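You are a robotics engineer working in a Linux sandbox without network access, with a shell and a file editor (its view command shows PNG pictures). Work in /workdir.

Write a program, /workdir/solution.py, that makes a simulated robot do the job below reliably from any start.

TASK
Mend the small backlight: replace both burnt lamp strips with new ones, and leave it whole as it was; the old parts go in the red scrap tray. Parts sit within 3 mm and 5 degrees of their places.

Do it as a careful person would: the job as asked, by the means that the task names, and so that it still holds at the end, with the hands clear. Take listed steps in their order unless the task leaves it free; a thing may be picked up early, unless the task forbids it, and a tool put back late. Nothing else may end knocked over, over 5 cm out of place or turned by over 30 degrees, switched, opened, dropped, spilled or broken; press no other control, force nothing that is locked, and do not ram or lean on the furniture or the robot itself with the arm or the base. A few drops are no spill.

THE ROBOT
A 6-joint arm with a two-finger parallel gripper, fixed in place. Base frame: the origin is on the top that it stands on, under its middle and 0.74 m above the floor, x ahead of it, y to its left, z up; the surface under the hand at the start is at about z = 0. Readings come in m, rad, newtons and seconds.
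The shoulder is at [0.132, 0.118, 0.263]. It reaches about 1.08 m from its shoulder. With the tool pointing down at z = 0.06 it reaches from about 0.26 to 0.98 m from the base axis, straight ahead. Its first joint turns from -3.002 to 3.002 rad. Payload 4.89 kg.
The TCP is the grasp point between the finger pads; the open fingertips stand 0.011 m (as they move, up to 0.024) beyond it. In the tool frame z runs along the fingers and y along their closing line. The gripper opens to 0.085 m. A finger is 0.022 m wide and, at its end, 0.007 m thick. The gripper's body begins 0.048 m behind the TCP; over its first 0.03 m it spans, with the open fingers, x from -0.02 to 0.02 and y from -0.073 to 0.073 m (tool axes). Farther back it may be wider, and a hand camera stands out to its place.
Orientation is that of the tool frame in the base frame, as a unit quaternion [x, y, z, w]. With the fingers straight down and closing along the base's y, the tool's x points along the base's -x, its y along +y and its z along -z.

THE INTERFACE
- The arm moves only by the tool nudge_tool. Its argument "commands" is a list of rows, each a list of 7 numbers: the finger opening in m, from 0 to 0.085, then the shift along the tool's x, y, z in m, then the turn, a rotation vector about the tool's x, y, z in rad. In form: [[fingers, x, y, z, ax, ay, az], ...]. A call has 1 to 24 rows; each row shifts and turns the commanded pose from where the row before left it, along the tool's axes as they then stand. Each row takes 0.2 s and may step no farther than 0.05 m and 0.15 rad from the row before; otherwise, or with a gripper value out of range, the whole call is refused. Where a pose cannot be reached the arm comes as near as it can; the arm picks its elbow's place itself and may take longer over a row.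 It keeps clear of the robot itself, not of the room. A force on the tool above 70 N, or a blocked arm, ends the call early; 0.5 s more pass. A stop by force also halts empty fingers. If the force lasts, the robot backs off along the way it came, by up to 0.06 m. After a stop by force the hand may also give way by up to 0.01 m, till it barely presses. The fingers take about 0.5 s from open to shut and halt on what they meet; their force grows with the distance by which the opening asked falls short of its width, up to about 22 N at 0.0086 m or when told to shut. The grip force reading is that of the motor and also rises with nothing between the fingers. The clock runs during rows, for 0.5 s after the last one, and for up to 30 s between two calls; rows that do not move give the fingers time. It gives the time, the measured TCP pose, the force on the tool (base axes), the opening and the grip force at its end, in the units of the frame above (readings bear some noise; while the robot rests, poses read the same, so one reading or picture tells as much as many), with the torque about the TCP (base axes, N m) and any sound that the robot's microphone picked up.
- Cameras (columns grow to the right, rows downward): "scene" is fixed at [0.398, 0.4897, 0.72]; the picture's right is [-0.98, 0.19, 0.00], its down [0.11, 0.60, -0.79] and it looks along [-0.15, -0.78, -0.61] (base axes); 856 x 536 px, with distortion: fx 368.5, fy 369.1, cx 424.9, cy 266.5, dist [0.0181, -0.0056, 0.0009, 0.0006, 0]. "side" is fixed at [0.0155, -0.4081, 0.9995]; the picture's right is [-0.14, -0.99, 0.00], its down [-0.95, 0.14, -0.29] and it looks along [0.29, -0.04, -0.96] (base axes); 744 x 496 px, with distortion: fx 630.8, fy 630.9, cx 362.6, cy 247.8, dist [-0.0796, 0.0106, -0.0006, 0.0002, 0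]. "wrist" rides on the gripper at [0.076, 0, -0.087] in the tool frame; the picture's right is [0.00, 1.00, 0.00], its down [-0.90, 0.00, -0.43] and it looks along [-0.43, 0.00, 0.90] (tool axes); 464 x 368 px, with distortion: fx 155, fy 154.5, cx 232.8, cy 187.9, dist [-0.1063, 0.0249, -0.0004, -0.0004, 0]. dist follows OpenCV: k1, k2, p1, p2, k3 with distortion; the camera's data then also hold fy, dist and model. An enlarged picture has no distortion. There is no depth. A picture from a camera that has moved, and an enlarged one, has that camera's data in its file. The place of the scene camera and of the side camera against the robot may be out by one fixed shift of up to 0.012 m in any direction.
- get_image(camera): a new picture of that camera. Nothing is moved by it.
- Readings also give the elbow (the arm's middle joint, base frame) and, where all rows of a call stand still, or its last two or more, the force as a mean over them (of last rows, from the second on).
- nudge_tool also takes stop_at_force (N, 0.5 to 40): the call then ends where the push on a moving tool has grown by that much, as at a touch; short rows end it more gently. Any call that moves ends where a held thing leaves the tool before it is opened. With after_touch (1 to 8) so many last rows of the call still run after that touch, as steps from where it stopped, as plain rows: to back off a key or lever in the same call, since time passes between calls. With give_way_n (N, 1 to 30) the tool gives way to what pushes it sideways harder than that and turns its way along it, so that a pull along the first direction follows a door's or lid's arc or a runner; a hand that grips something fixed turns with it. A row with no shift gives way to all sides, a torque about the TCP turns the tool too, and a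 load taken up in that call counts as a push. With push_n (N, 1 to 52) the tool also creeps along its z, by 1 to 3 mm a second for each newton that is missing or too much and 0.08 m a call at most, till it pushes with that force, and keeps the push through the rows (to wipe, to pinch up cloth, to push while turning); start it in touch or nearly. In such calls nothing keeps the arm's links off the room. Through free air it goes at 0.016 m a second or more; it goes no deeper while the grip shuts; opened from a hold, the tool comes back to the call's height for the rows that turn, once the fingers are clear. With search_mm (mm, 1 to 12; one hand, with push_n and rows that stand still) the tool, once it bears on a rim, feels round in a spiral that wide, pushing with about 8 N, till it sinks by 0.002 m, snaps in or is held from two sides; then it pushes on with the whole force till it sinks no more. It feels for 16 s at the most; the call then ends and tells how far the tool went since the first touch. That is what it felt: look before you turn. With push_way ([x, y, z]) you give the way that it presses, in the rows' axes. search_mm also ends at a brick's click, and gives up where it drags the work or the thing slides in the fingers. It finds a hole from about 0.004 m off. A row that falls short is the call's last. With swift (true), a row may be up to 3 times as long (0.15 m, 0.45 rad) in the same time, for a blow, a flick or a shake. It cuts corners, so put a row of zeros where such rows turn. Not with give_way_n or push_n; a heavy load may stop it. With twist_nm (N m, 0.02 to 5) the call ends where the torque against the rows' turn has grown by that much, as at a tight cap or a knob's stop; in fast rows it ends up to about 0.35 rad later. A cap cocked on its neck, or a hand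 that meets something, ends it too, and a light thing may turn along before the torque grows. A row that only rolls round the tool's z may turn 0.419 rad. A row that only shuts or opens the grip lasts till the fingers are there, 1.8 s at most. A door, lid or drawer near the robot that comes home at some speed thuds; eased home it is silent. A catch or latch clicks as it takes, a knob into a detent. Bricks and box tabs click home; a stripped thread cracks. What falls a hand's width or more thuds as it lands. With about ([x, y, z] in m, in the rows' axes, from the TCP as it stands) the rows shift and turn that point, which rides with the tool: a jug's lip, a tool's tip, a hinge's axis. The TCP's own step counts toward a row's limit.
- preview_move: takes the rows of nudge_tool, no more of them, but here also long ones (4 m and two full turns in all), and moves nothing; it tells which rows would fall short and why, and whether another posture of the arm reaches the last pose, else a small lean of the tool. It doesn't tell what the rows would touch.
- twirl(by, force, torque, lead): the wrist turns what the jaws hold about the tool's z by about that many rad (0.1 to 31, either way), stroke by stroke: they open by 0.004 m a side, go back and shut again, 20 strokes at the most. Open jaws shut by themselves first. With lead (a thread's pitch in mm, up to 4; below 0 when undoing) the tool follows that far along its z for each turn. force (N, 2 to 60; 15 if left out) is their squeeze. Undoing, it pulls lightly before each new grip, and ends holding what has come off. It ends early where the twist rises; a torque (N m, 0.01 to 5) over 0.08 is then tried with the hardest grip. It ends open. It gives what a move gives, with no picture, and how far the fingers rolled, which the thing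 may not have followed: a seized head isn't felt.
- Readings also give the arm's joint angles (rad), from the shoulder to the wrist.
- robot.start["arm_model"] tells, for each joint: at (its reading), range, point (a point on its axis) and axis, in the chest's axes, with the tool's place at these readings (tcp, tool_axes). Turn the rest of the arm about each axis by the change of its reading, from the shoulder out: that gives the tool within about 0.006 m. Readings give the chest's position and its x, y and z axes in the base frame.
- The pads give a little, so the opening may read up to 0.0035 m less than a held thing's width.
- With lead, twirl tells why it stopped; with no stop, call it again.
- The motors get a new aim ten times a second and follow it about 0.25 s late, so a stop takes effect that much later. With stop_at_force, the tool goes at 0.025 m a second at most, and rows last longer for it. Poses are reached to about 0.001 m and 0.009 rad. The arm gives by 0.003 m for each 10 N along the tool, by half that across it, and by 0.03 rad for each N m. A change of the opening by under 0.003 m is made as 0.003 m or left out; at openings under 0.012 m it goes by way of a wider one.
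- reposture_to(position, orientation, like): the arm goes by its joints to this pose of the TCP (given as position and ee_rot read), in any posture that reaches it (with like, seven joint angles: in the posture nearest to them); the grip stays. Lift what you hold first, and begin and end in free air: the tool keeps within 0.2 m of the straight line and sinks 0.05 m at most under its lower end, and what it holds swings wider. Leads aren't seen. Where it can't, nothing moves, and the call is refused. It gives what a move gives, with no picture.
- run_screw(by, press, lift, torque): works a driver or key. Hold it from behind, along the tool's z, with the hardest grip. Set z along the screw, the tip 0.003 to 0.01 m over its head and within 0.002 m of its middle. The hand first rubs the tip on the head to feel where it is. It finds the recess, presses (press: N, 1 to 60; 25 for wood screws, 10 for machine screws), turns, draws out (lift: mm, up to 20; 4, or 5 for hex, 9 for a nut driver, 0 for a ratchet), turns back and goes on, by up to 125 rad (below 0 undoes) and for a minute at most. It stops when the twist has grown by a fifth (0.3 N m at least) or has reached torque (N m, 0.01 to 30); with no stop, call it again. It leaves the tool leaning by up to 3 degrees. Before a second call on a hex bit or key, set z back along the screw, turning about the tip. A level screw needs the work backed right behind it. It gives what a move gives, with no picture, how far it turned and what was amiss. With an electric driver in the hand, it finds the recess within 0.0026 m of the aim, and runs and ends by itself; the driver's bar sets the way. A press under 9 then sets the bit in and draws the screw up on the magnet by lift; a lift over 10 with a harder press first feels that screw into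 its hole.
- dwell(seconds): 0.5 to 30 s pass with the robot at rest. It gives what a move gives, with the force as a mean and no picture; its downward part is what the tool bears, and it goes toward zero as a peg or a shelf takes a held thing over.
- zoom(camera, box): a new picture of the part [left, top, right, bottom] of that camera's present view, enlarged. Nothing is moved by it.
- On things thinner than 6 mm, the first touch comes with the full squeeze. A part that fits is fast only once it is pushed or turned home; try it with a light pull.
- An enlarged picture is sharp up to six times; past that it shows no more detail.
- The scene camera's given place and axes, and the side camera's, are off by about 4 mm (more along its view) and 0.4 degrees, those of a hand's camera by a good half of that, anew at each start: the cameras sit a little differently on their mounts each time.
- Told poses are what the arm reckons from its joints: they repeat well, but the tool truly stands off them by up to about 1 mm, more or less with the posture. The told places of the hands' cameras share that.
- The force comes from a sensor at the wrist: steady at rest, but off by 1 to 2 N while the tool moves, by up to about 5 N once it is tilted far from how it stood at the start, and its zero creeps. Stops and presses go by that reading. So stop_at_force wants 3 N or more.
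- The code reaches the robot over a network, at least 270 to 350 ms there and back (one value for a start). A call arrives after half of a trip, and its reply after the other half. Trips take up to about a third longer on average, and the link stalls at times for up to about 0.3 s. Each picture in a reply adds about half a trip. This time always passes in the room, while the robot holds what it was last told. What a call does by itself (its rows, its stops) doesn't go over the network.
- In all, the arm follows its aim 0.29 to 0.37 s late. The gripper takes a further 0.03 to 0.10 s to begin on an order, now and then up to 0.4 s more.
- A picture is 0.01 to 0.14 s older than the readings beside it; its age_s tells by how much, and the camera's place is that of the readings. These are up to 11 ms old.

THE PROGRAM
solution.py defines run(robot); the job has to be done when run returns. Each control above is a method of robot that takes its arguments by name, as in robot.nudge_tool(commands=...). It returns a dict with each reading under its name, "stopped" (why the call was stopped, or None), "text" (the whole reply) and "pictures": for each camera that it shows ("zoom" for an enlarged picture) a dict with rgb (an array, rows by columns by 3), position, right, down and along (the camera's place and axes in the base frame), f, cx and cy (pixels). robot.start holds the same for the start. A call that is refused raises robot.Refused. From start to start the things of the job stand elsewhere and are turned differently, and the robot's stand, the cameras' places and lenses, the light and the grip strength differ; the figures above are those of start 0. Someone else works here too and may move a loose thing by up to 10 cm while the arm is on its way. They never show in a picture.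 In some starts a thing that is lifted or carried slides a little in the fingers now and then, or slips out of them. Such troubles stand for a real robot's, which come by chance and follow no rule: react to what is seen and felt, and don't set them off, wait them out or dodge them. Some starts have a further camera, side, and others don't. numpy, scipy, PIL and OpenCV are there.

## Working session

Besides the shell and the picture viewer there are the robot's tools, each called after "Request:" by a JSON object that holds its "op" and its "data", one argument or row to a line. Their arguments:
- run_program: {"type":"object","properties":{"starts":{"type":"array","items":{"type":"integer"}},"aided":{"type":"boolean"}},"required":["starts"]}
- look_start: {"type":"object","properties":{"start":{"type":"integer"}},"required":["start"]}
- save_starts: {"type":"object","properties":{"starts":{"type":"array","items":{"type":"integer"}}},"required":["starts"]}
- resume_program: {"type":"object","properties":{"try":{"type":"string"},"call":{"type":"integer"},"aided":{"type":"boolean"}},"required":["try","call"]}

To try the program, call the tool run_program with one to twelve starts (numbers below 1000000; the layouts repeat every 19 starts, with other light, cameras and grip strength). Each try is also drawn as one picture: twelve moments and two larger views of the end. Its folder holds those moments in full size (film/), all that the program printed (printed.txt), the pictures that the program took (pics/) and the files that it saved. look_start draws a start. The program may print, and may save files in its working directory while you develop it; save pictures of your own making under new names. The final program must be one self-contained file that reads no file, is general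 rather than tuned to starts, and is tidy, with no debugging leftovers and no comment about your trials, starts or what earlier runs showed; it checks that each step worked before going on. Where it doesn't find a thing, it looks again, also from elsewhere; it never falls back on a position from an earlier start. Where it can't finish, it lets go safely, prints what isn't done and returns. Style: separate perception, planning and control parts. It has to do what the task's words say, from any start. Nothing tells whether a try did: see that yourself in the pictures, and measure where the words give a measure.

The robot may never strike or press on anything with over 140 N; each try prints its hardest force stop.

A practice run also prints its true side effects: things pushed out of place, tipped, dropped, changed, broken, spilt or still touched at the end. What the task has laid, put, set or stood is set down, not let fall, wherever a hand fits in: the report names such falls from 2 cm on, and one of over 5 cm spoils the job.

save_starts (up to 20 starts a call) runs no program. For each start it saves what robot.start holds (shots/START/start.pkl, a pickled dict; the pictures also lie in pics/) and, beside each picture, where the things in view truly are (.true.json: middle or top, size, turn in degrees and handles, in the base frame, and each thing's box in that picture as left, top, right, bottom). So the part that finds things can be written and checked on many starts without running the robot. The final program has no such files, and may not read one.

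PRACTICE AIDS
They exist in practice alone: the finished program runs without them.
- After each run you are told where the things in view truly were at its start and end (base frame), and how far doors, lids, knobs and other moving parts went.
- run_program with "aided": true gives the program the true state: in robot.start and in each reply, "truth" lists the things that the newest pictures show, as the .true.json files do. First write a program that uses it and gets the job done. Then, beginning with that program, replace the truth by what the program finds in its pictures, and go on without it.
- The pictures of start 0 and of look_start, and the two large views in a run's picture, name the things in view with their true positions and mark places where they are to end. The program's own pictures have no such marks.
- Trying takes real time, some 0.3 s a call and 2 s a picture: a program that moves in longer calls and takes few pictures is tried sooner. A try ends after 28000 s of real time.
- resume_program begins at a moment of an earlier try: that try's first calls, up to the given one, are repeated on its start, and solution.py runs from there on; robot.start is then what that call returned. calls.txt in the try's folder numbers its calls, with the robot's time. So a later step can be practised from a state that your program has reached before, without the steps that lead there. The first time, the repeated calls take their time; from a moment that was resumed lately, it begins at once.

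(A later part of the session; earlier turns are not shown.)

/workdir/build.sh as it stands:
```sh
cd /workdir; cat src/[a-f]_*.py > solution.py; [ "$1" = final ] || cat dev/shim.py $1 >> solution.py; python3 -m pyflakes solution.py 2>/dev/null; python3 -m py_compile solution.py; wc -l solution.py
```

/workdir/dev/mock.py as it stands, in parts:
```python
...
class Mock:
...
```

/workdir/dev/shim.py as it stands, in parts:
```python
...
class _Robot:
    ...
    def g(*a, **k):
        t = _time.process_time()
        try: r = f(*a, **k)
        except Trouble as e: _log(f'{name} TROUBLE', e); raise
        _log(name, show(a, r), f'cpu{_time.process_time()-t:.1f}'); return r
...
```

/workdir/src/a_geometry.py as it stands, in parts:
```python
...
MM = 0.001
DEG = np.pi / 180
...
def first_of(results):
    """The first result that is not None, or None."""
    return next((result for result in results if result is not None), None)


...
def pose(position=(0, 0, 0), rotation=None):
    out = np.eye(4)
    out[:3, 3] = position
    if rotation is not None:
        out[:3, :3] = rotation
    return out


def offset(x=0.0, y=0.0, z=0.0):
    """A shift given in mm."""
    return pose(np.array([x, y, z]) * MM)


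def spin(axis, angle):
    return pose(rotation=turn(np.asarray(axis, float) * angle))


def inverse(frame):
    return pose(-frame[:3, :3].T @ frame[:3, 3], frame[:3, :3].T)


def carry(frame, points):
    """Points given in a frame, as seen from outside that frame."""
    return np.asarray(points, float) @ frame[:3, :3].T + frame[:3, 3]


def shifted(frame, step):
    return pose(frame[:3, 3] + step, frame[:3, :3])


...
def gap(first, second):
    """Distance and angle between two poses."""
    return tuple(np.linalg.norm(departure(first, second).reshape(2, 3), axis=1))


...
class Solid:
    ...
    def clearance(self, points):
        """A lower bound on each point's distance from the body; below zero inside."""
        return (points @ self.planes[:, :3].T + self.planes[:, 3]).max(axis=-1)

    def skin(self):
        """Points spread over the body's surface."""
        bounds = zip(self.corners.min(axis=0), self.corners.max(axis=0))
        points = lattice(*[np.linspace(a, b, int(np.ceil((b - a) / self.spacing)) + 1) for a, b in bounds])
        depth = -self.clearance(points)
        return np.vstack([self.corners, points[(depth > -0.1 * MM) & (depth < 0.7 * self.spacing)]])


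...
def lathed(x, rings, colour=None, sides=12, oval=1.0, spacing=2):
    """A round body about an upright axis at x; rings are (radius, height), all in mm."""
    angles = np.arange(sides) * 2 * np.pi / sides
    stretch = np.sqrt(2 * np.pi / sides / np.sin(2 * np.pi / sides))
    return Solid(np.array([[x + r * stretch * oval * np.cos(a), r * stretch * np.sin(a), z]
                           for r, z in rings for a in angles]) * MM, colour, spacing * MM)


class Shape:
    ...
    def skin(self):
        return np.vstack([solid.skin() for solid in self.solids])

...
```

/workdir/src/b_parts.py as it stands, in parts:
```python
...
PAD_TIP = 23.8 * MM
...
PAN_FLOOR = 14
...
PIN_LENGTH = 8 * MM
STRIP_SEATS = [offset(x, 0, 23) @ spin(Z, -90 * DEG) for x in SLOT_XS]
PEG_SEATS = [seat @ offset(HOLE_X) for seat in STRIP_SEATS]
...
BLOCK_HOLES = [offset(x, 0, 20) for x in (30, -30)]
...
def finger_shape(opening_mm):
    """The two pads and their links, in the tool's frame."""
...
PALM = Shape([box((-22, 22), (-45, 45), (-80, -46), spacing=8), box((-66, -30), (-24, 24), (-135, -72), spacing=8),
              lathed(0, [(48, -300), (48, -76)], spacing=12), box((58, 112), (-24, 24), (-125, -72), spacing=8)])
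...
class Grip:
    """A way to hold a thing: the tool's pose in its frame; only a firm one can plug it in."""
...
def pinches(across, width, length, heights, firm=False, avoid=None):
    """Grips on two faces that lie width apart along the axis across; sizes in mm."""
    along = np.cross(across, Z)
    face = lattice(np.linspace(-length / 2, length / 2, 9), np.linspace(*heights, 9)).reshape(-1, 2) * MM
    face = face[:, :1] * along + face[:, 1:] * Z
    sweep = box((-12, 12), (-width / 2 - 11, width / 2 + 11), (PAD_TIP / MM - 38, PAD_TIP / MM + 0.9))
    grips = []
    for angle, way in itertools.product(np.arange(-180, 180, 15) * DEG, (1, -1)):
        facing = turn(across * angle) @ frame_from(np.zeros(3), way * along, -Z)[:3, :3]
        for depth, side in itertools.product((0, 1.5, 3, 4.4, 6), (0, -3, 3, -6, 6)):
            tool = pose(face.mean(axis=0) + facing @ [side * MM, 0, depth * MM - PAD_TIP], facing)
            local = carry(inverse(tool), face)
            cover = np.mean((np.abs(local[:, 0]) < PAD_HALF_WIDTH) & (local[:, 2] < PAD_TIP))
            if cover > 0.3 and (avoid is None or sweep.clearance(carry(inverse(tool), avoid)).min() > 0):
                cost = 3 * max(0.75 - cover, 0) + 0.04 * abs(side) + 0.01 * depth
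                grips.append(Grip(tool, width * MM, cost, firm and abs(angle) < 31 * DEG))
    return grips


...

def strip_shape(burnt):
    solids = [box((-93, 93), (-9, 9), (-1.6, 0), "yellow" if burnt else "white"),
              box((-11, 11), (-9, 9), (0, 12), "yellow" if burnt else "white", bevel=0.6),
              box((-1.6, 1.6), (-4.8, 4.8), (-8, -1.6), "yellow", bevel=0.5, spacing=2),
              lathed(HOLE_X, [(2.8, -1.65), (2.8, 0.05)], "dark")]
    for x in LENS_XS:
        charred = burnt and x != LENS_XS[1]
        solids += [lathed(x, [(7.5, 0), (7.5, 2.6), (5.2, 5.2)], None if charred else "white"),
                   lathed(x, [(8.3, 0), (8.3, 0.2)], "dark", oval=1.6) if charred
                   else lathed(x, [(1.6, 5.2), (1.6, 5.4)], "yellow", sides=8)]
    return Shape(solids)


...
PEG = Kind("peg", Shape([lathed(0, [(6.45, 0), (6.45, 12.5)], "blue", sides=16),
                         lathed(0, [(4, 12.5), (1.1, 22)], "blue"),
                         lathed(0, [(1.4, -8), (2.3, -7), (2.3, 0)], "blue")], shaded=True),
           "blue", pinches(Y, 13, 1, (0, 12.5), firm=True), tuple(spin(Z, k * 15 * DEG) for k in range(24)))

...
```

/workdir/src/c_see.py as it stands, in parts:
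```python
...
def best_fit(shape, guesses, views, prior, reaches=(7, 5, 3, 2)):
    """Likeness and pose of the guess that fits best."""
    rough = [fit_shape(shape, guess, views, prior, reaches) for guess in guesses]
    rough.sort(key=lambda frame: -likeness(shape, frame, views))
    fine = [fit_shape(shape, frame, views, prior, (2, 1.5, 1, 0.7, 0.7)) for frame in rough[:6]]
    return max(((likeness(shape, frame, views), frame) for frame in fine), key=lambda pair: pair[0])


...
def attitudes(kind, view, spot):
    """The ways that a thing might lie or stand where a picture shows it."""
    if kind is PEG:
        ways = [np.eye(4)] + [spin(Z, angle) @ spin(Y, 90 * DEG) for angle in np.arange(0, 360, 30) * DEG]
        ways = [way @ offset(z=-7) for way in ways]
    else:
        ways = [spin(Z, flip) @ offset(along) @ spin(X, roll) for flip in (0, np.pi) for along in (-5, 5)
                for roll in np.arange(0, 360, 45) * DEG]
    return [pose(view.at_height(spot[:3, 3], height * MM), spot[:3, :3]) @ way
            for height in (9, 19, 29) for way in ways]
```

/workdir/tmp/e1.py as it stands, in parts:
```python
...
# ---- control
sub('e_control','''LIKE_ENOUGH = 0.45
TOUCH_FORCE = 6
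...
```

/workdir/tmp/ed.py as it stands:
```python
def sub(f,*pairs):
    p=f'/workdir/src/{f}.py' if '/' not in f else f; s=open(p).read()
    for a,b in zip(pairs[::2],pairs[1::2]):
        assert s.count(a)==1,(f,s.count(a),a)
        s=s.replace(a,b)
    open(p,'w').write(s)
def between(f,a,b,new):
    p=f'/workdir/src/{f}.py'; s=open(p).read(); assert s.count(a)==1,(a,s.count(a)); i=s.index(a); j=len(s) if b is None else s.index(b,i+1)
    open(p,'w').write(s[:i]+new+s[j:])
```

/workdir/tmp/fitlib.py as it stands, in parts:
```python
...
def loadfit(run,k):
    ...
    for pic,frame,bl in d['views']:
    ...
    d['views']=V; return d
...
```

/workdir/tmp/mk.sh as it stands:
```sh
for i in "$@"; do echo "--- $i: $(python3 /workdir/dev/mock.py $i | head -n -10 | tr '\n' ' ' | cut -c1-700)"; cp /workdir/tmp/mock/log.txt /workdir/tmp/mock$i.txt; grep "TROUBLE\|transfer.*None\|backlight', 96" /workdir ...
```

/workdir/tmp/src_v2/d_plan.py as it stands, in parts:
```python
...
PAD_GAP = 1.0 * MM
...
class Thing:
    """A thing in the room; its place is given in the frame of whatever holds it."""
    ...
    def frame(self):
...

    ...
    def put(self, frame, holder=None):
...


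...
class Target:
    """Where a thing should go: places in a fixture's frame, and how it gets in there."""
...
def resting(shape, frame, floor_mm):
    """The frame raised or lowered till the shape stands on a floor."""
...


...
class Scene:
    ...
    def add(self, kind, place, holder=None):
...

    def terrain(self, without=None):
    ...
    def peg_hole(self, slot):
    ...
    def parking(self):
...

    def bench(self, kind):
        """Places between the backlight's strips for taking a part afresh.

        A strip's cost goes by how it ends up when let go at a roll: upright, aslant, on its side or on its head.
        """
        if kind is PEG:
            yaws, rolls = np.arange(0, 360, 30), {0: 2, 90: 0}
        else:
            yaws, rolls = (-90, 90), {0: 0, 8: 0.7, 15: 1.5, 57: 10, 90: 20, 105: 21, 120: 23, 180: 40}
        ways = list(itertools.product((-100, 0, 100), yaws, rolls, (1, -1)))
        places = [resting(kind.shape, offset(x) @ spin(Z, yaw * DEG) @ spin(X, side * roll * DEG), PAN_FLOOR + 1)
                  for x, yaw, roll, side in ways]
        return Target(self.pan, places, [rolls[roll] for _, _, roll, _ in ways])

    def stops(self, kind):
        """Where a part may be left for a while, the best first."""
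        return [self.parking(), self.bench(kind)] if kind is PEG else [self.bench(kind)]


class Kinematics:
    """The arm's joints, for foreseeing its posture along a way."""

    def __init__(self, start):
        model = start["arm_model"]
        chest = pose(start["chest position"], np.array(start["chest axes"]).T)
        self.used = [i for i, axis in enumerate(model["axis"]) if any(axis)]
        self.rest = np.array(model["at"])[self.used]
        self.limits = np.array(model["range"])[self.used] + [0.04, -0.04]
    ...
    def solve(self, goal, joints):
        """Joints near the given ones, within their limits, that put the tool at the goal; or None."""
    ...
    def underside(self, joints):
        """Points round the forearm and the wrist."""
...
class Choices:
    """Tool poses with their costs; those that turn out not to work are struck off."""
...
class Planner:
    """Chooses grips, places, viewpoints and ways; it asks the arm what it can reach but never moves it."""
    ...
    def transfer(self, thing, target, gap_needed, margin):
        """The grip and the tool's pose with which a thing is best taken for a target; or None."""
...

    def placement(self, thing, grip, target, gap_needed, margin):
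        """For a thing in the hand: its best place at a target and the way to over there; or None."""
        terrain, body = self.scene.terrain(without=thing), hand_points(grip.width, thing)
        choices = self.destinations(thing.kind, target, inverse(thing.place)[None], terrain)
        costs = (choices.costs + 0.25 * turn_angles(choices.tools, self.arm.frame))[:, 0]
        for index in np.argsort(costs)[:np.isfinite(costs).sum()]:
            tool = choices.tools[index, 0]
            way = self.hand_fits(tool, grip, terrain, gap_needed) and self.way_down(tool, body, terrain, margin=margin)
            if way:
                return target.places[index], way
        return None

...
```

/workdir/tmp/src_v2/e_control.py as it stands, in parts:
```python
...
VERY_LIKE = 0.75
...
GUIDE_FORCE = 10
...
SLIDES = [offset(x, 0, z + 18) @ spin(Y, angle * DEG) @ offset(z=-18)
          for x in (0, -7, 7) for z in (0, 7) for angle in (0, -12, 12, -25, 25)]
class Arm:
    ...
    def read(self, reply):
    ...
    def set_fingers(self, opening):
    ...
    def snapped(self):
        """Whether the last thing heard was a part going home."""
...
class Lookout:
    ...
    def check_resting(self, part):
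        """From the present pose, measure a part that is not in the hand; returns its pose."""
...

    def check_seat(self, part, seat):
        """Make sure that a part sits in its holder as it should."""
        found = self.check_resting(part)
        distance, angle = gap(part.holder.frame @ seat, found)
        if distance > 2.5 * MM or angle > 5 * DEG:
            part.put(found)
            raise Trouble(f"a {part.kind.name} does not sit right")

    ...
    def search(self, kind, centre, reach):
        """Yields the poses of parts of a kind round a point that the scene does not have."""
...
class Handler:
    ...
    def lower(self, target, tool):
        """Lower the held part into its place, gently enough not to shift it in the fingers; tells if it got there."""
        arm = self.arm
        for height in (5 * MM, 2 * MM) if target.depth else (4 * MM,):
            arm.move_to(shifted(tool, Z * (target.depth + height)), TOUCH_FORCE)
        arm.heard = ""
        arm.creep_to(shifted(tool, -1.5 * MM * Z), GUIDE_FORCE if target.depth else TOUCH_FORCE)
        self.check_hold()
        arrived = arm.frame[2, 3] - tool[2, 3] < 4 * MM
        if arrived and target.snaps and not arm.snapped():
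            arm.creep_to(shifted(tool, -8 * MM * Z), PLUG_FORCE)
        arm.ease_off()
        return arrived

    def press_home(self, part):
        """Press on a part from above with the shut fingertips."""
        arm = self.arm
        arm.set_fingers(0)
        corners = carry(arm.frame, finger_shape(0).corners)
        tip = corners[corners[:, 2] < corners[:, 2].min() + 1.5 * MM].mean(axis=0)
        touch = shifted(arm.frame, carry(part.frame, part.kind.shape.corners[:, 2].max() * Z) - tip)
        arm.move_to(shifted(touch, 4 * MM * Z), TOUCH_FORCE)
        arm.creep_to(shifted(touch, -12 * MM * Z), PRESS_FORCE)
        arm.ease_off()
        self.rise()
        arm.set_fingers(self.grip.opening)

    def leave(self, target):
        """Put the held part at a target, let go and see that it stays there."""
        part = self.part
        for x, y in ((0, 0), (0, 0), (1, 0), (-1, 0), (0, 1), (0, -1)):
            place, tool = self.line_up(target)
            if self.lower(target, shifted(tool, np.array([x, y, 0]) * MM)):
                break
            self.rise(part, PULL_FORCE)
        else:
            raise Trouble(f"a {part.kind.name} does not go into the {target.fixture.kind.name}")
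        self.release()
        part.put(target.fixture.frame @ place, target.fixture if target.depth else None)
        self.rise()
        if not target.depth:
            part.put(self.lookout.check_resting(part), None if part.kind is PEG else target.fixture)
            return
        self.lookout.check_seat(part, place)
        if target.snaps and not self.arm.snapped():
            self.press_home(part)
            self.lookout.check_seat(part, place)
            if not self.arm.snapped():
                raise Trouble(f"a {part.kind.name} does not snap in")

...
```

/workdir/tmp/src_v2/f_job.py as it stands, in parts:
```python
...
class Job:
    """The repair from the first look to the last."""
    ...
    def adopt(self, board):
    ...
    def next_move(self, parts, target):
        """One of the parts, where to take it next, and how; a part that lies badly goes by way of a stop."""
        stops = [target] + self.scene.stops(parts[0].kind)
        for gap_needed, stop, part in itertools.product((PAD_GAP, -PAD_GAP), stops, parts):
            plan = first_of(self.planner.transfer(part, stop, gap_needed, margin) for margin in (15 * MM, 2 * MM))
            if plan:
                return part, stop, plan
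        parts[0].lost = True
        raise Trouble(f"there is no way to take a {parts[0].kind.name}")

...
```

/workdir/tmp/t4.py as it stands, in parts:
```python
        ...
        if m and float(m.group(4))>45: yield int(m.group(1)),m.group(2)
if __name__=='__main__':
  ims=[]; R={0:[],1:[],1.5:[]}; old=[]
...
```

View /workdir/tmp/m.png

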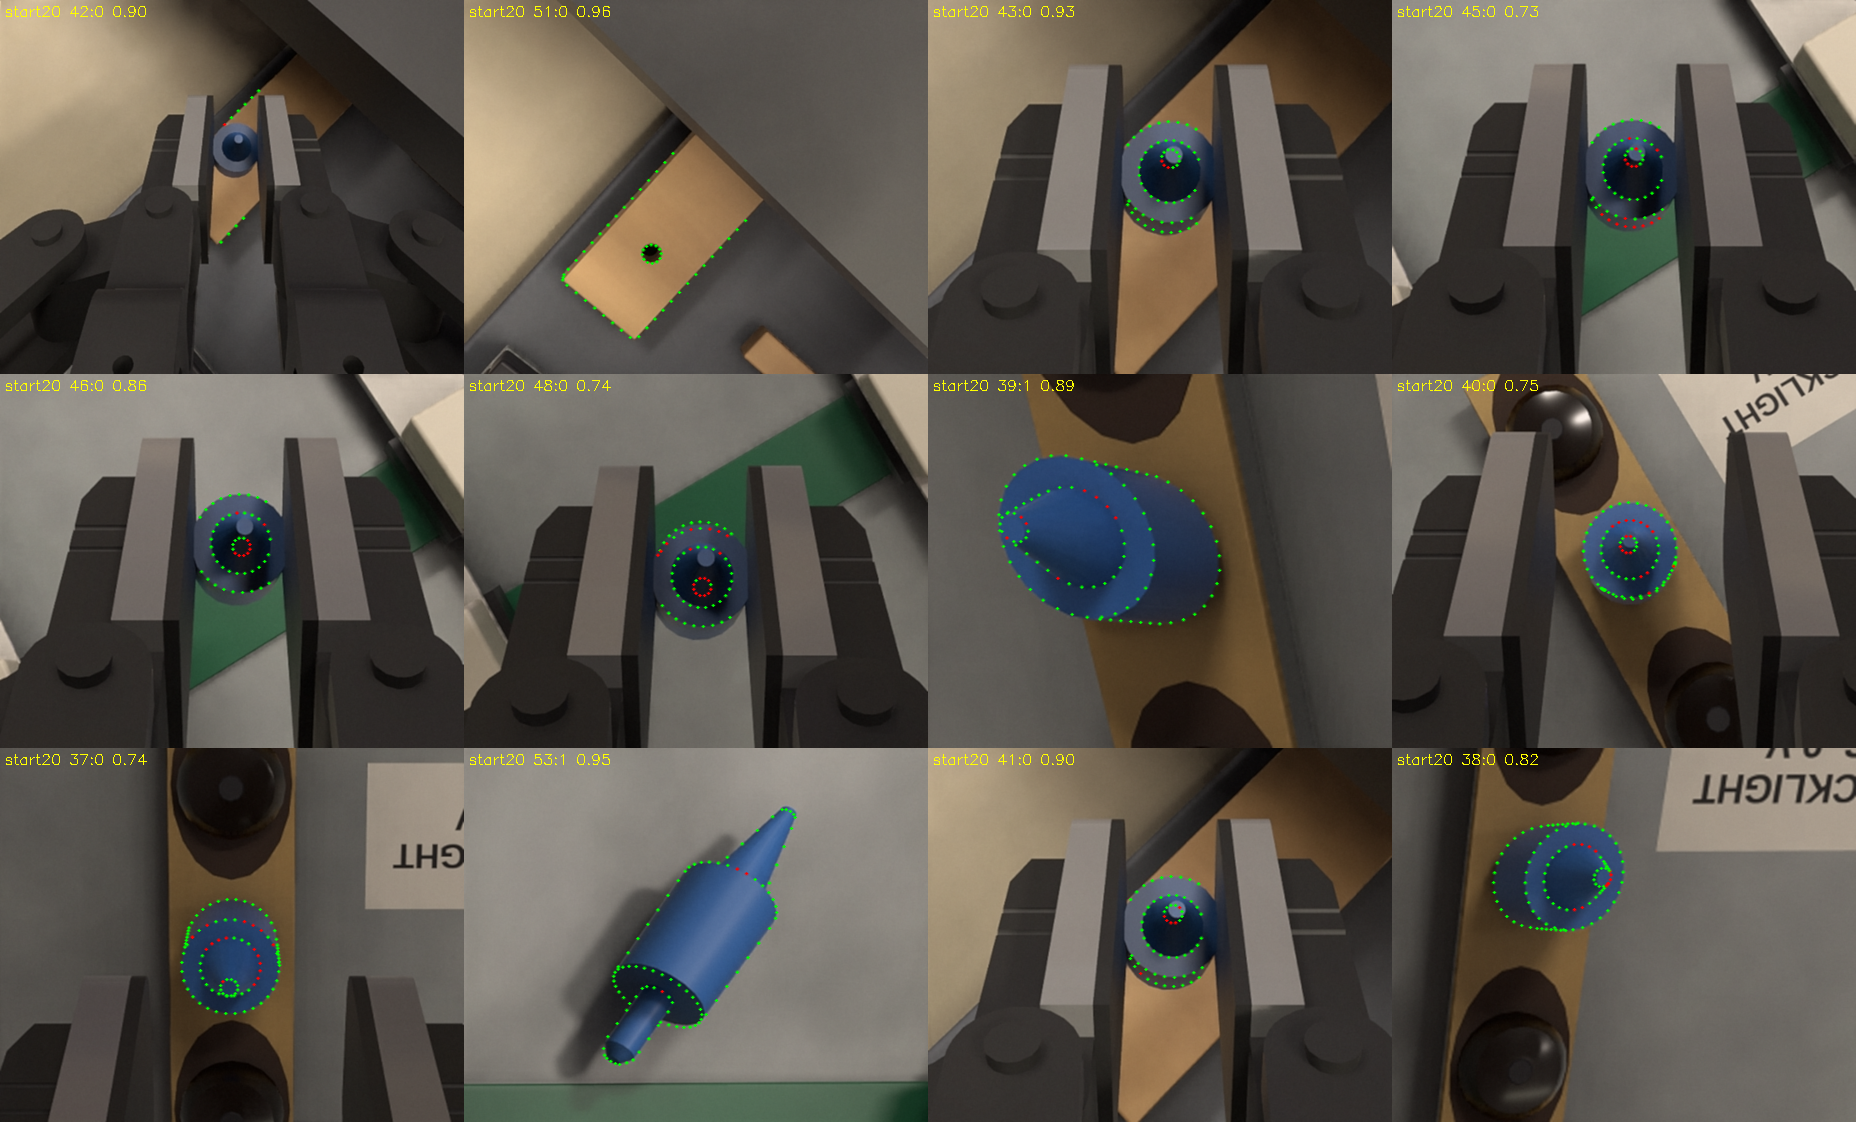

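```bash
cd /workdir && python3 - <<'EOF'
import sys; sys.path.insert(0,'tmp')
from ed import *
sub('b_parts', '''                         lathed(0, [(4, 12.5), (1.1, 22)], "blue"),
''', '''                         lathed(0, [(4, 12.5), (1.1, 22)], "blue"), lathed(0, [(1.1, 22), (1.1, 22.05)], "blue"),
''')
EOF
cat > tmp/pegtest.py <<'EOF'
import sys,re; sys.path.insert(0,'/workdir/tmp')
from fitlib import *
from multiprocessing import Pool
jobs=[]
for run in sorted(glob.glob('/workdir/runs/015_*')):
    L=open(run+'/log.txt').read().split('\n'); held=False
    for l in L:
        m=re.search(r' mv\d+ g(\d+)',l)
        if m: held=m.group(1)=='0'
        m=re.search(r'fit(\d+)  peg n1 ',l)
        if m and held: jobs.append((os.path.basename(run),int(m.group(1))))
def one(j):
    d=loadfit(*j); g=d['guesses'][0]; V=d['views']; sh=PEG.shape
    pic=V[0].pic if hasattr(V[0],'pic') else None
    cam=V[0].frame; R=np.column_stack([[0,1,0],[-.9,0,-.43],[-.43,0,.9]]); tool=cam@inverse(pose([.076,0,-.087],Rotation.from_matrix(R).as_matrix()))
    s,f=best_fit(sh,[g],V,d['prior'],(5,4,3,2))
    pin=lambda F: carry(F,(0,0,-.008))
    out=f"{j[0][4:]} {j[1]} lean {np.degrees(np.arcsin((inverse(tool)@g)[0,2])):.0f} nominal {s:.2f}"
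    s2,f2=best_fit(sh,[tool@sl@inverse(tool)@g for sl in SLIDES],V,d['prior']/10,(5,4,3,2))
    out+=f" | slides {s2:.2f} d{(pin(f2)-pin(f))*1e3}"
    for x,z,a in ((0,-5,0),(3,-3,-15),(-4,-6,8)):
        w=tool@offset(x,0,z+18)@spin(Y,a*DEG)@offset(z=-18)@inverse(tool)@g
        s3,f3=best_fit(sh,[w],V,d['prior'],(5,4,3,2))
        s4,f4=best_fit(sh,[tool@sl@inverse(tool)@w for sl in SLIDES],V,d['prior']/10,(5,4,3,2))
        use=f4 if s3<VERY_LIKE and s4>s3+.1 else f3; e=(pin(use)-pin(f))*1e3
        out+=f" | {s3:.2f}/{s4:.2f} e{np.hypot(*e[:2]):.1f},{e[2]:.1f}"
    return out
with Pool(2) as p:
    for o in p.imap(one,jobs[::2]+[('015_start20',45)]): print(o)
EOF
time python3 tmp/pegtest.py
```

```text
start20 16 lean 45 nominal 0.96 | slides 0.96 d[-0.1 -0.1  0.3] | 0.40/0.96 e0.1,1.7 | 0.56/0.96 e0.1,0.6 | 0.31/0.97 e0.2,0.8
start20 41 lean 45 nominal 0.82 | slides 0.97 d[ 0.6 -0.8 -1.8] | 0.29/0.96 e0.7,-0.4 | 0.54/0.96 e0.8,-1.0 | 0.37/0.96 e0.8,-0.8
start20 45 lean 46 nominal 0.72 | slides 0.78 d[-3.6  1.9 -2.3] | 0.44/0.78 e4.2,-2.5 | 0.49/0.72 e1.8,-2.6 | 0.28/0.79 e4.4,-2.5
start22 9 lean 30 nominal 0.91 | slides 0.85 d[ 4.1  1.1 -1.8] | 0.91/0.93 e0.0,1.5 | 0.70/0.85 e4.2,-1.7 | 0.39/0.86 e4.1,-0.7
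start22 27 lean 30 nominal 0.81 | slides 0.87 d[-0.   0.  -2.9] | 0.81/0.85 e0.1,1.3 | 0.61/0.85 e0.1,-1.2 | 0.41/0.87 e0.1,-3.9
start22 35 lean 30 nominal 0.90 | slides 0.87 d[-0.1 -0.  -0.2] | 0.93/0.90 e0.1,1.3 | 0.65/0.90 e0.0,0.4 | 0.23/0.90 e0.1,0.1
start23 9 lean -0 nominal 0.95 | slides 0.96 d[ 0.2 -0.   0. ] | 0.35/0.96 e0.2,0.1 | 0.63/0.96 e0.4,0.8 | 0.52/0.96 e0.2,0.2
start23 31 lean -0 nominal 0.95 | slides 0.95 d[ 0.3 -0.7 -1.1] | 0.95/0.95 e0.7,1.0 | 0.69/0.95 e0.7,1.1 | 0.48/0.95 e0.2,0.2
start24 9 lean 15 nominal 0.82 | slides 0.80 d[ 0.5 -0.1 -1.2] | 0.25/0.80 e0.5,-1.3 | 0.57/0.78 e0.4,0.3 | 0.23/0.80 e0.4,-1.8
start24 31 lean 15 nominal 0.76 | slides 0.75 d[ 0.5 -0.  -1.2] | 0.27/0.75 e0.5,-1.3 | 0.52/0.75 e0.3,-0.7 | 0.20/0.75 e0.5,-2.5
start25 9 lean 15 nominal 0.85 | slides 0.86 d[ 0.6 -0.3 -2.8] | 0.26/0.86 e0.5,-0.9 | 0.49/0.86 e0.4,-1.7 | 0.17/0.86 e0.8,-3.0
start25 31 lean 15 nominal 0.92 | slides 0.93 d[ 0.1 -0.2 -0.5] | 0.25/0.92 e0.6,-2.4 | 0.47/0.93 e0.2,0.2 | 0.17/0.92 e0.2,-1.0
start27 9 lean -0 nominal 0.94 | slides 0.95 d[-0.3 -1.5 -2.7] | 0.94/0.94 e1.0,1.4 | 0.53/0.94 e0.5,-0.5 | 0.43/0.94 e0.2,-0.0
start27 31 lean -0 nominal 0.96 | slides 0.96 d[-0.2 -0.6 -1.2] | 0.97/0.96 e1.2,1.5 | 0.52/0.97 e0.5,0.9 | 0.41/0.97 e0.7,1.4
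start30 9 lean 15 nominal 0.85 | slides 0.88 d[ 0.4 -0.3 -1.8] | 0.19/0.88 e0.8,-3.1 | 0.54/0.88 e0.3,-1.2 | 0.26/0.88 e0.7,-2.4
start30 27 lean 15 nominal 0.81 | slides 0.87 d[-0.1 -0.   0.2] | 0.20/0.87 e0.3,1.2 | 0.39/0.87 e0.1,0.9 | 0.26/0.88 e0.2,1.3
start30 78 lean 15 nominal 0.83 | slides 0.83 d[ 0.1 -0.1 -0.3] | 0.20/0.84 e0.1,0.7 | 0.55/0.83 e0.2,-0.5 | 0.29/0.83 e0.2,-0.2
start32 25 lean 15 nominal 0.83 | slides 0.84 d[ 0.8 -0.2 -1.6] | 0.20/0.83 e0.8,-1.2 | 0.44/0.86 e0.6,-0.3 | 0.18/0.86 e0.5,0.6
start32 52 lean 15 nominal 0.81 | slides 0.85 d[ 0.7 -0.4 -3.2] | 0.78/0.82 e0.6,1.8 | 0.46/0.86 e0.4,-0.2 | 0.17/0.85 e0.7,-0.9
start20 45 lean 46 nominal 0.72 | slides 0.78 d[-3.6  1.9 -2.3] | 0.44/0.78 e4.2,-2.5 | 0.49/0.72 e1.8,-2.6 | 0.28/0.79 e4.4,-2.5
real	0m14.560s
user	0m26.768s
sys	0m0.203s
```

```bash
cd /workdir && cat dev/mock.py | cut -c1-260; ls dev
```

```text
import sys,os,pickle,json
os.makedirs('/workdir/tmp/mock',exist_ok=True); os.chdir('/workdir/tmp/mock'); sys.path.insert(0,'/workdir')
from solution import *
import solution as S
RGB={'white':(200,195,188),'dark':(60,45,35),'black':(20,20,20),'yellow':(170,125,50),'blue':(30,80,170),'red':(140,30,28),'green':(30,85,55),None:(112,114,110)}
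class Mock:
    class Refused(Exception): pass
    def __init__(s,i):
        s.start=st=pickle.load(open(f'/workdir/shots/{i}/start.pkl','rb')); s.k=Kinematics(st)
        tr={(t['name'],tuple(t.get('centre',t.get('top')))):t for c in st['pictures'] for t in json.load(open(f'/workdir/shots/{i}/pics/000_{c}.true.json'))['things']}.values()
        t=[t for t in tr if t['name']=='scrap tray'][0]; s.B=B=pose([*t['top'][:2],0])@spin(Z,t['yaw']*DEG)@offset(-305)
        s.parts=[[BURNT_STRIP if j in(0,2) else NEW_STRIP,B@x] for j,x in enumerate(STRIP_SEATS)]+[[PEG,B@x] for x in PEG_SEATS]
        for t in tr:
            if t['name']=='white lamp strip' and t['centre'][2]!=0.025:
                s.parts.append([NEW_STRIP,pose(t['centre'])@spin(Z,(t['yaw']-90)*DEG)@spin(X if t['tilt']>20 else Y,t['tilt']*DEG)@offset(z=-2)])
        s.T=pose(st['position'],Rotation.from_quat(st['ee_rot']).as_matrix()); s.q=np.array(st['joint angles'])[s.k.used]; s.w=.085; s.held=None; s.t=0
        s.lens=View(st['pictures']['wrist']); s.mount=inverse(s.T)@s.lens.frame; s.slip=np.array([.002,-.001,.001,.003,-.002,.002])
    def reply(s,**k):
        q=np.zeros(7); q[s.k.used]=s.q
        return dict(position=s.T[:3,3],ee_rot=Rotation.from_matrix(s.T[:3,:3]).as_quat(),width=s.w,stopped=None,clock=s.t,contact_force=[0,0,0],**{'joint angles':q},**k)
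    def preview_move(s,commands): return dict(text='every row is in reach')
    def nudge_tool(s,commands,stop_at_force=None):
        assert 0<len(commands)<=24; ex={}; json.dumps(commands)
        for c in commands:
            assert np.linalg.norm(c[1:4])<=.05 and np.linalg.norm(c[4:])<=.15 and 0<=c[0]<=.085,c
            s.T=nudged(s.T,np.array(c[1:])); s.q=s.k.solve(s.T,s.q); s.t+=.2; assert s.q is not None
            if c[0]>0:
                if s.held and not any(gap(s.held[1],s.B@x)[0]<.004 for x in STRIP_SEATS+PEG_SEATS) and s.held[0] is not PEG:
                    r=np.arctan2(s.held[1][2,1],s.held[1][2,2]); s.held[1]=resting(s.held[0].shape,s.held[1]@spin(X,np.sign(r)*(0 if abs(r)<.39 else .99 if abs(r)<1.15 else np.pi/2 if abs(r)<2.4 else np.pi)-r),13)
                s.w=c[0]; s.held=None
            elif not s.held:
                p=min(s.parts,key=lambda p:np.linalg.norm(p[1][:3,3]-carry(s.T,(0,0,.02)))); s.held=p; s.rel=inverse(s.T)@p[1]
                s.w=.013 if p[0] is PEG else .018 if abs(s.rel[1,1])>.7 else .022 if (inverse(s.rel))[2,3]>-.012 else .0032
            if s.held:
                F=s.T@s.rel
                for x in STRIP_SEATS+PEG_SEATS+[BLOCK_PLACE@h for h in BLOCK_HOLES]:
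                    d=F[:3,3]-(s.B@x)[:3,3]
                    if np.hypot(*d[:2])<.0015 and d[2]<0: ex=dict(heard='snap'); F=shifted(F,-d[2]*Z)
                s.held[1]=F
        s.t+=.9; return s.reply(**ex)
    def zoom(s,camera,box):
        assert 0<=box[0]<box[2]<=464 and 0<=box[1]<box[3]<=368,box
        a=(np.array(box,float).reshape(2,2)-s.lens.centre)/s.lens.focal; a*=1+.1*(a**2).sum(1,keepdims=True).clip(0,1.5); f=min(np.array([464,374])/(a[1]-a[0])); c=np.array([232,187])-a.mean(0)*f
        told=s.T@s.mount; C=inverse(nudged(told,s.slip)); im=np.zeros((374*3,464*3,3),np.uint8); im[:]=(160,140,105)
        so=[(JOB_BOARD.placed(s.B),SLATE)]+[(x.placed(s.B),(150,115,80)) for x in RAILS]
        for k,F in [(PAN,s.B),(TRAY,s.B@TRAY_PLACE),(BLOCK,s.B@BLOCK_PLACE)]+s.parts:
            so+=[(x,(45,45,45) if k is PAN and x.colour is None and np.ptp(x.corners[:,2])>.015 else RGB[x.colour]) for x in k.shape.placed(F)]
        so+=[(x,(35,35,35)) for x in finger_shape(round(s.w*1e3)).placed(s.T)[:6]]
        for x,col in sorted(so,key=lambda p:p[0].corners[:,2].mean()):
            L=carry(C,x.corners)
            if L[:,2].min()<.015: continue
            cv2.fillConvexPoly(im,cv2.convexHull((((L[:,:2]/L[:,2:]*f+c)*3+1)*8).clip(-3e5,3e5).astype(np.int32)),col,8,3)
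        rgb=cv2.resize(im,(464,374),interpolation=cv2.INTER_AREA); cv2.imwrite('last.png',rgb[:,:,::-1]); s.t+=.5
        return dict(clock=s.t,pictures=dict(zoom=dict(rgb=rgb,position=told[:3,3],right=told[:3,0],down=told[:3,1],along=told[:3,2],f=f,cx=c[0],cy=c[1])))
m=Mock(int(sys.argv[1])); S.run(m)
for k,F in m.parts: print(k.name,S._fr(F))
e1.py
e2.py
e3.py
e4.py
e5.py
e6.py
e7.py
kin.py
lib0.py
lib1.py
mock.py
p0_base.py
probe.py
see.py
shim.py
solid.py
```

```bash
cd /workdir && python3 - <<'EOF'
import sys; sys.path.insert(0,'tmp')
from ed import *
sub('b_parts', '''(0, 1.5, 3, 4.4, 6), (0, -3, 3, -6, 6)):''', '''(0, 1.5, 3, 4.4, 6), (0, -3, 3, -6, 6, -8, 8)):''',
'''def strip_shape(burnt):
''', '''def peg_grips():
    """By its barrel, or, where it lies against something, by its two ends."""
    lying = offset(z=7) @ spin(X, 90 * DEG)
    by_ends = [Grip(lying @ grip.tool, grip.width, grip.cost + 2, False) for grip in pinches(Y, 30, 3, (-1.5, 1.5))]
    return pinches(Y, 13, 1, (0, 12.5), firm=True) + [grip for grip in by_ends if grip.tool[0, 2] > 0.99]


def strip_shape(burnt):
''', '''           "blue", pinches(Y, 13, 1, (0, 12.5), firm=True), tuple(''', '''           "blue", peg_grips(), tuple(''')
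between('d_plan', '    def bench(self, kind):', 'class Kinematics', '''    def bench(self, kind):
        """Places between the backlight's strips for laying a part down and taking it afresh.

        A strip's cost goes by how it ends up when let go at a roll: upright, aslant, on its side or on its head.
        """
        if kind is PEG:
            ways = [(spin(Z, yaw * DEG) @ spin(Y, 90 * DEG) @ offset(z=-7), 0) for yaw in range(0, 360, 30)]
        else:
            rolls = {0: 0, 8: 0.7, 15: 1.5, 57: 10, 90: 20, 105: 21, 120: 23, 180: 40}
            ways = [(spin(Z, yaw * DEG) @ spin(X, side * roll * DEG), cost)
                    for yaw in (-90, 90) for roll, cost in rolls.items() for side in (1, -1)]
        places = [(resting(kind.shape, offset(x) @ way, PAN_FLOOR + 1), cost) for x in (0, 100, -100) for way, cost in ways]
        return Target(self.pan, *map(list, zip(*places)))

    def stops(self, kind):
        """Where a part may be left for a while, the best first."""
        free_hole = Target(self.pan, [seat @ twin for seat in PEG_SEATS for twin in PEG.twins], depth=PIN_LENGTH)
        return [self.parking(), free_hole, self.bench(kind)] if kind is PEG else [self.bench(kind)]


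''')
sub('d_plan', '''    def placement(self, thing, grip, target, gap_needed, margin):
''', '''    def turning_place(self, kind, bench, onward):
        """The bench narrowed down to one place from which a part can be taken to one of the onward targets."""
        for place in bench.places:
            stand_in = Thing(kind, place, bench.fixture)
            if any(self.transfer(stand_in, target, PAD_GAP, 15 * MM) for target in onward):
                return Target(bench.fixture, [place])
        return bench

    def placement(self, thing, grip, target, gap_needed, margin):
''')
sub('f_job', '''            if plan:
                return part, stop, plan
''', '''            if plan and part.kind is PEG and stop is stops[-1]:
                stop = self.planner.turning_place(PEG, stop, stops[:-1])
            if plan:
                return part, stop, plan
''')
sub('c_see', 'for height in (9, 19, 29) for way in ways]', 'for height in (10, 21, 33) for way in ways]')
sub('e_control', '''shifted(tool, -1.5 * MM * Z), GUIDE_FORCE''', '''shifted(tool, -4 * MM * Z), GUIDE_FORCE''',
'''    def check_seat(self, part, seat):
        """Make sure that a part sits in its holder as it should."""
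        found = self.check_resting(part)
        distance, angle = gap(part.holder.frame @ seat, found)
        if distance > 2.5 * MM or angle > 5 * DEG:
''', '''    def check_seat(self, part, seat, home):
        """Make sure that a part sits in its holder as it should; one that is not home yet may stand a little proud."""
        found = self.check_resting(part)
        distance, angle = gap(part.holder.frame @ seat, found)
        if distance > (2.5 * MM if home else 4 * MM) or angle > (5 * DEG if home else 10 * DEG):
''',
'''        self.lookout.check_seat(part, place)
        if target.snaps and not self.arm.snapped():
            self.press_home(part)
            self.lookout.check_seat(part, place)
''', '''        self.lookout.check_seat(part, place, home=self.arm.snapped())
        if target.snaps and not self.arm.snapped():
            self.press_home(part)
            self.lookout.check_seat(part, place, home=True)
''',
'''        """Press on a part from above with the shut fingertips."""
        arm = self.arm
        arm.set_fingers(0)
        corners = carry(arm.frame, finger_shape(0).corners)
        tip = corners[corners[:, 2] < corners[:, 2].min() + 1.5 * MM].mean(axis=0)
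''', '''        """Press on a part from above with the shut fingers: their lowest edge, or on a peg's point the flat of one."""
        arm = self.arm
        arm.set_fingers(0)
        corners = carry(arm.frame, finger_shape(0).corners)
        tip = (carry(arm.frame, (0, 3.5 * MM, PAD_TIP)) if part.kind is PEG
               else corners[corners[:, 2] < corners[:, 2].min() + 1.5 * MM].mean(axis=0))
''')
EOF
sh build.sh
cat > tmp/lying.py <<'EOF'
import sys,time
src=open('/workdir/dev/mock.py').read().split('m=Mock(')[0]; exec(src)
def scene_for(i):
    m=Mock(i); job=Job(m); job.adopt(m.B); sc=job.scene
    for k,F in m.parts:
        inpan=any(gap(F,m.B@x)[0]<.002 for x in STRIP_SEATS+PEG_SEATS)
        sc.add(k,inverse(m.B)@F,sc.pan) if inpan else sc.add(k,F)
    return m,job,sc
if __name__=='__main__':
  rng=np.random.default_rng(1)
  for i in map(int,sys.argv[1:]):
    m,job,sc=scene_for(i); peg=sc.parts[4]
    for x,y,yaw,fl in [(-100,-18,240,14),(-100,-40,90,14),(-134.5,30,90,14),(0,-110.4,0,14),(-235,-80,rng.uniform(0,360),8),(-250,-180,rng.uniform(0,360),0)]:
        peg.put(resting(PEG.shape,m.B@offset(x,y)@spin(Z,yaw*DEG)@spin(Y,90*DEG)@offset(z=-7),fl)); t=time.time(); out=[]
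        for hop in range(4):
            tgt=sc.peg_hole(0)
            try: part,stop,(grip,tool)=job.next_move([peg],tgt)
            except Trouble as e: out.append('FAIL'); peg.lost=False; break
            hold=Thing(PEG,inverse(grip.tool),job.arm); real=peg.frame; peg.holder,peg.place=job.arm,inverse(grip.tool)
            pl=first_of(job.planner.placement(peg,grip,stop,g,0) for g in (0,-.003))
            if pl is None: out.append('NOPLACE'); break
            peg.put(stop.fixture.frame@pl[0],stop.fixture); T=peg.frame@grip.tool
            out.append(f"w{grip.width*1e3:.0f} c{grip.cost:.1f} {np.degrees(np.arccos(-tool[2,2])):.0f}>{np.degrees(np.arccos(-T[2,2])):.0f} {stop.fixture.kind.name[:4]}{len(stop.places)}")
            if stop is tgt: break
        print(i,(x,y,round(yaw)),' | '.join(out),f'{time.time()-t:.0f}s',flush=True)
EOF
(python3 tmp/lying.py 1 3 4 > tmp/l1.txt 2>&1 &) ; python3 tmp/lying.py 0 11 18 > tmp/l2.txt 2>&1; sleep 20; cat tmp/l1.txt tmp/l2.txt
```

```text
1763 solution.py
Still running in the background as job /tmp/bash_jobs.1000/1d7eb548eacb (pid 4898).
```

```bash
cd /workdir && cat tmp/l1.txt tmp/l2.txt
```

```text
1 (-100, -18, 240) w13 c0.0 0>0 back36 | w13 c0.0 0>0 back36 | w13 c0.0 0>0 back36 | w13 c0.0 0>0 back36 196s
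1 (-100, -40, 90) w13 c0.0 0>0 back36 | w13 c0.0 0>0 back36 | w13 c0.0 0>0 back36 | w13 c0.0 0>0 back36 193s
0 (-100, -18, 240) w13 c0.0 0>0 back36 | w13 c0.0 0>0 back36 | w13 c0.0 0>0 back36 | w13 c0.0 0>0 back36 214s
0 (-100, -40, 90) w13 c0.0 0>0 back36 | w13 c0.0 0>0 back36 | w13 c0.0 0>0 back36 | w13 c0.0 0>0 back36 213s
```

```bash
cd /workdir && pkill -f lying.py; cat > tmp/ly2.py <<'EOF'
import sys; sys.argv=sys.argv[:1]
exec(open('/workdir/tmp/lying.py').read().split("if __name__")[0])
m,job,sc=scene_for(0); peg=sc.parts[4]; P=job.planner
terr=sc.terrain(without=peg)
names=['pad','pad','l1','l2','l1','l2','kn','kn']
def worst(tool,op):
    o=[(terr.clearance(carry(tool,s.skin())),n) for s,n in zip(finger_shape(op).solids+PALM.solids,names+['palm','anticam','wrist','cam'])]
    return min(o)
def theta(g): return round(np.degrees(np.arctan2(g.tool[0,2],-g.tool[2,2])))
for label,frames in (('lying',[resting(PEG.shape,m.B@spin(Z,-90*DEG)@spin(Y,90*DEG)@offset(z=-7),14)@t for t in (np.eye(4),spin(Z,np.pi))]),
                     ('block',[sc.block.frame@BLOCK_HOLES[1]@t for t in PEG.twins]),('hole',[m.B@PEG_SEATS[0]@t for t in PEG.twins])):
    res={}
    for g in PEG.grips:
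        if g.width>.02 or not 15<=theta(g)<=75: continue
        for F in frames:
            T=F@g.tool
            if T[2,2]>-.3: continue
            c=min(worst(T,21),worst(T,13)); key=(theta(g),'camup' if T[2,0]>0 else 'camlow',round(np.degrees(np.arccos(-T[2,2]))))
            if key not in res or c[0]>res[key][0][0]: res[key]=(c,g.cost)
            if label!='lying' and F is frames[23]: pass
    for k in sorted(res): print(label,k,f'{res[k][0][0]*1e3:.1f}',res[k][0][1],f'{res[k][1]:.1f}')
EOF
timeout 500 python3 tmp/ly2.py
```

```text
lying (30, 'camlow', 60) -29.6 cam 1.3
lying (30, 'camup', 60) -1.4 kn 0.5
lying (45, 'camlow', 45) 2.4 pad 1.2
lying (45, 'camup', 45) 2.4 pad 1.2
lying (60, 'camlow', 30) 3.1 pad 1.3
lying (60, 'camup', 30) 3.1 pad 1.3
lying (75, 'camlow', 15) 4.3 pad 1.3
lying (75, 'camup', 15) 4.3 pad 1.3
block (15, 'camlow', 15) 5.6 pad 1.1
block (15, 'camup', 15) 5.6 pad 1.1
block (30, 'camlow', 30) 4.8 pad 1.1
block (30, 'camup', 30) 4.8 pad 1.1
block (45, 'camlow', 45) 4.2 pad 1.1
block (45, 'camup', 45) 4.2 pad 1.1
block (60, 'camlow', 60) -15.9 cam 1.1
block (60, 'camup', 60) 3.7 pad 1.1
hole (15, 'camlow', 15) 5.6 pad 1.1
hole (15, 'camup', 15) 5.6 pad 1.1
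hole (30, 'camlow', 30) 4.8 pad 1.1
hole (30, 'camup', 30) 4.8 pad 1.1
hole (45, 'camlow', 45) 4.2 pad 1.1
hole (45, 'camup', 45) 4.2 pad 1.1
hole (60, 'camlow', 60) -12.9 cam 1.1
hole (60, 'camup', 60) 3.7 pad 1.1
```

```bash
cd /workdir && cat > tmp/ly3.py <<'EOF'
import sys; sys.argv=sys.argv[:1]
exec(open('/workdir/tmp/lying.py').read().split("if __name__")[0])
m,job,sc=scene_for(0); peg=sc.parts[4]; P=job.planner
peg.put(resting(PEG.shape,m.B@spin(Z,-90*DEG)@spin(Y,90*DEG)@offset(z=-7),14))
import collections; C=collections.Counter(); op=Choices.passes
def passes(s,index,test,widely=False):
    r=op(s,index,test,widely); T=s.tools[index]; C[(s.tools.shape[0],widely,r,round(np.degrees(np.arccos(-T[2,2]))),bool(T[2,0]>0))]+=1; return r
Choices.passes=passes
oc=Planner.arm_clear
def ac(s,way,terrain):
    j=s.arm.joints
    for n,tool in enumerate(way):
        j=s.arm.kinematics.solve(tool,j)
        if j is None: C['noik']+=1; return False
        if terrain.clearance(s.arm.kinematics.underside(j))<0: C['under']+=1; return False
    return True
Planner.arm_clear=ac
print(P.transfer(peg,sc.parking(),PAD_GAP,.002)); print(C); print(m.k.limits)
EOF
timeout 500 python3 tmp/ly3.py
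```

```text
None
Counter({(24, False, True, 30, False): 310, (48, False, False, 60, True): 310, (24, False, True, 30, True): 310, (48, False, False, 60, False): 310, (24, False, True, 45, False): 168, (48, False, False, 45, True): 168, (24, False, True, 45, True): 168, (48, False, False, 45, False): 168, (24, False, False, 61, False): 140, (24, False, False, 61, True): 140, (24, False, False, 64, False): 140, (24, False, False, 64, True): 140, (24, False, False, 47, False): 124, (24, False, False, 47, True): 124, (24, False, False, 52, False): 124, (24, False, False, 52, True): 124, (24, False, False, 33, False): 116, (24, False, False, 33, True): 116, (24, False, False, 41, False): 116, (24, False, False, 41, True): 116, (24, False, False, 60, False): 70, (24, False, False, 60, True): 70, (24, False, False, 45, False): 62, (24, False, False, 45, True): 62, (24, False, False, 30, False): 58, (24, False, False, 30, True): 58})
[[-2.9  2.9]
 [-1.6  1.9]
 [ 0.1  2.8]
 [-1.1  4.7]
 [-2.9  2.9]
 [-3.   3. ]]
```

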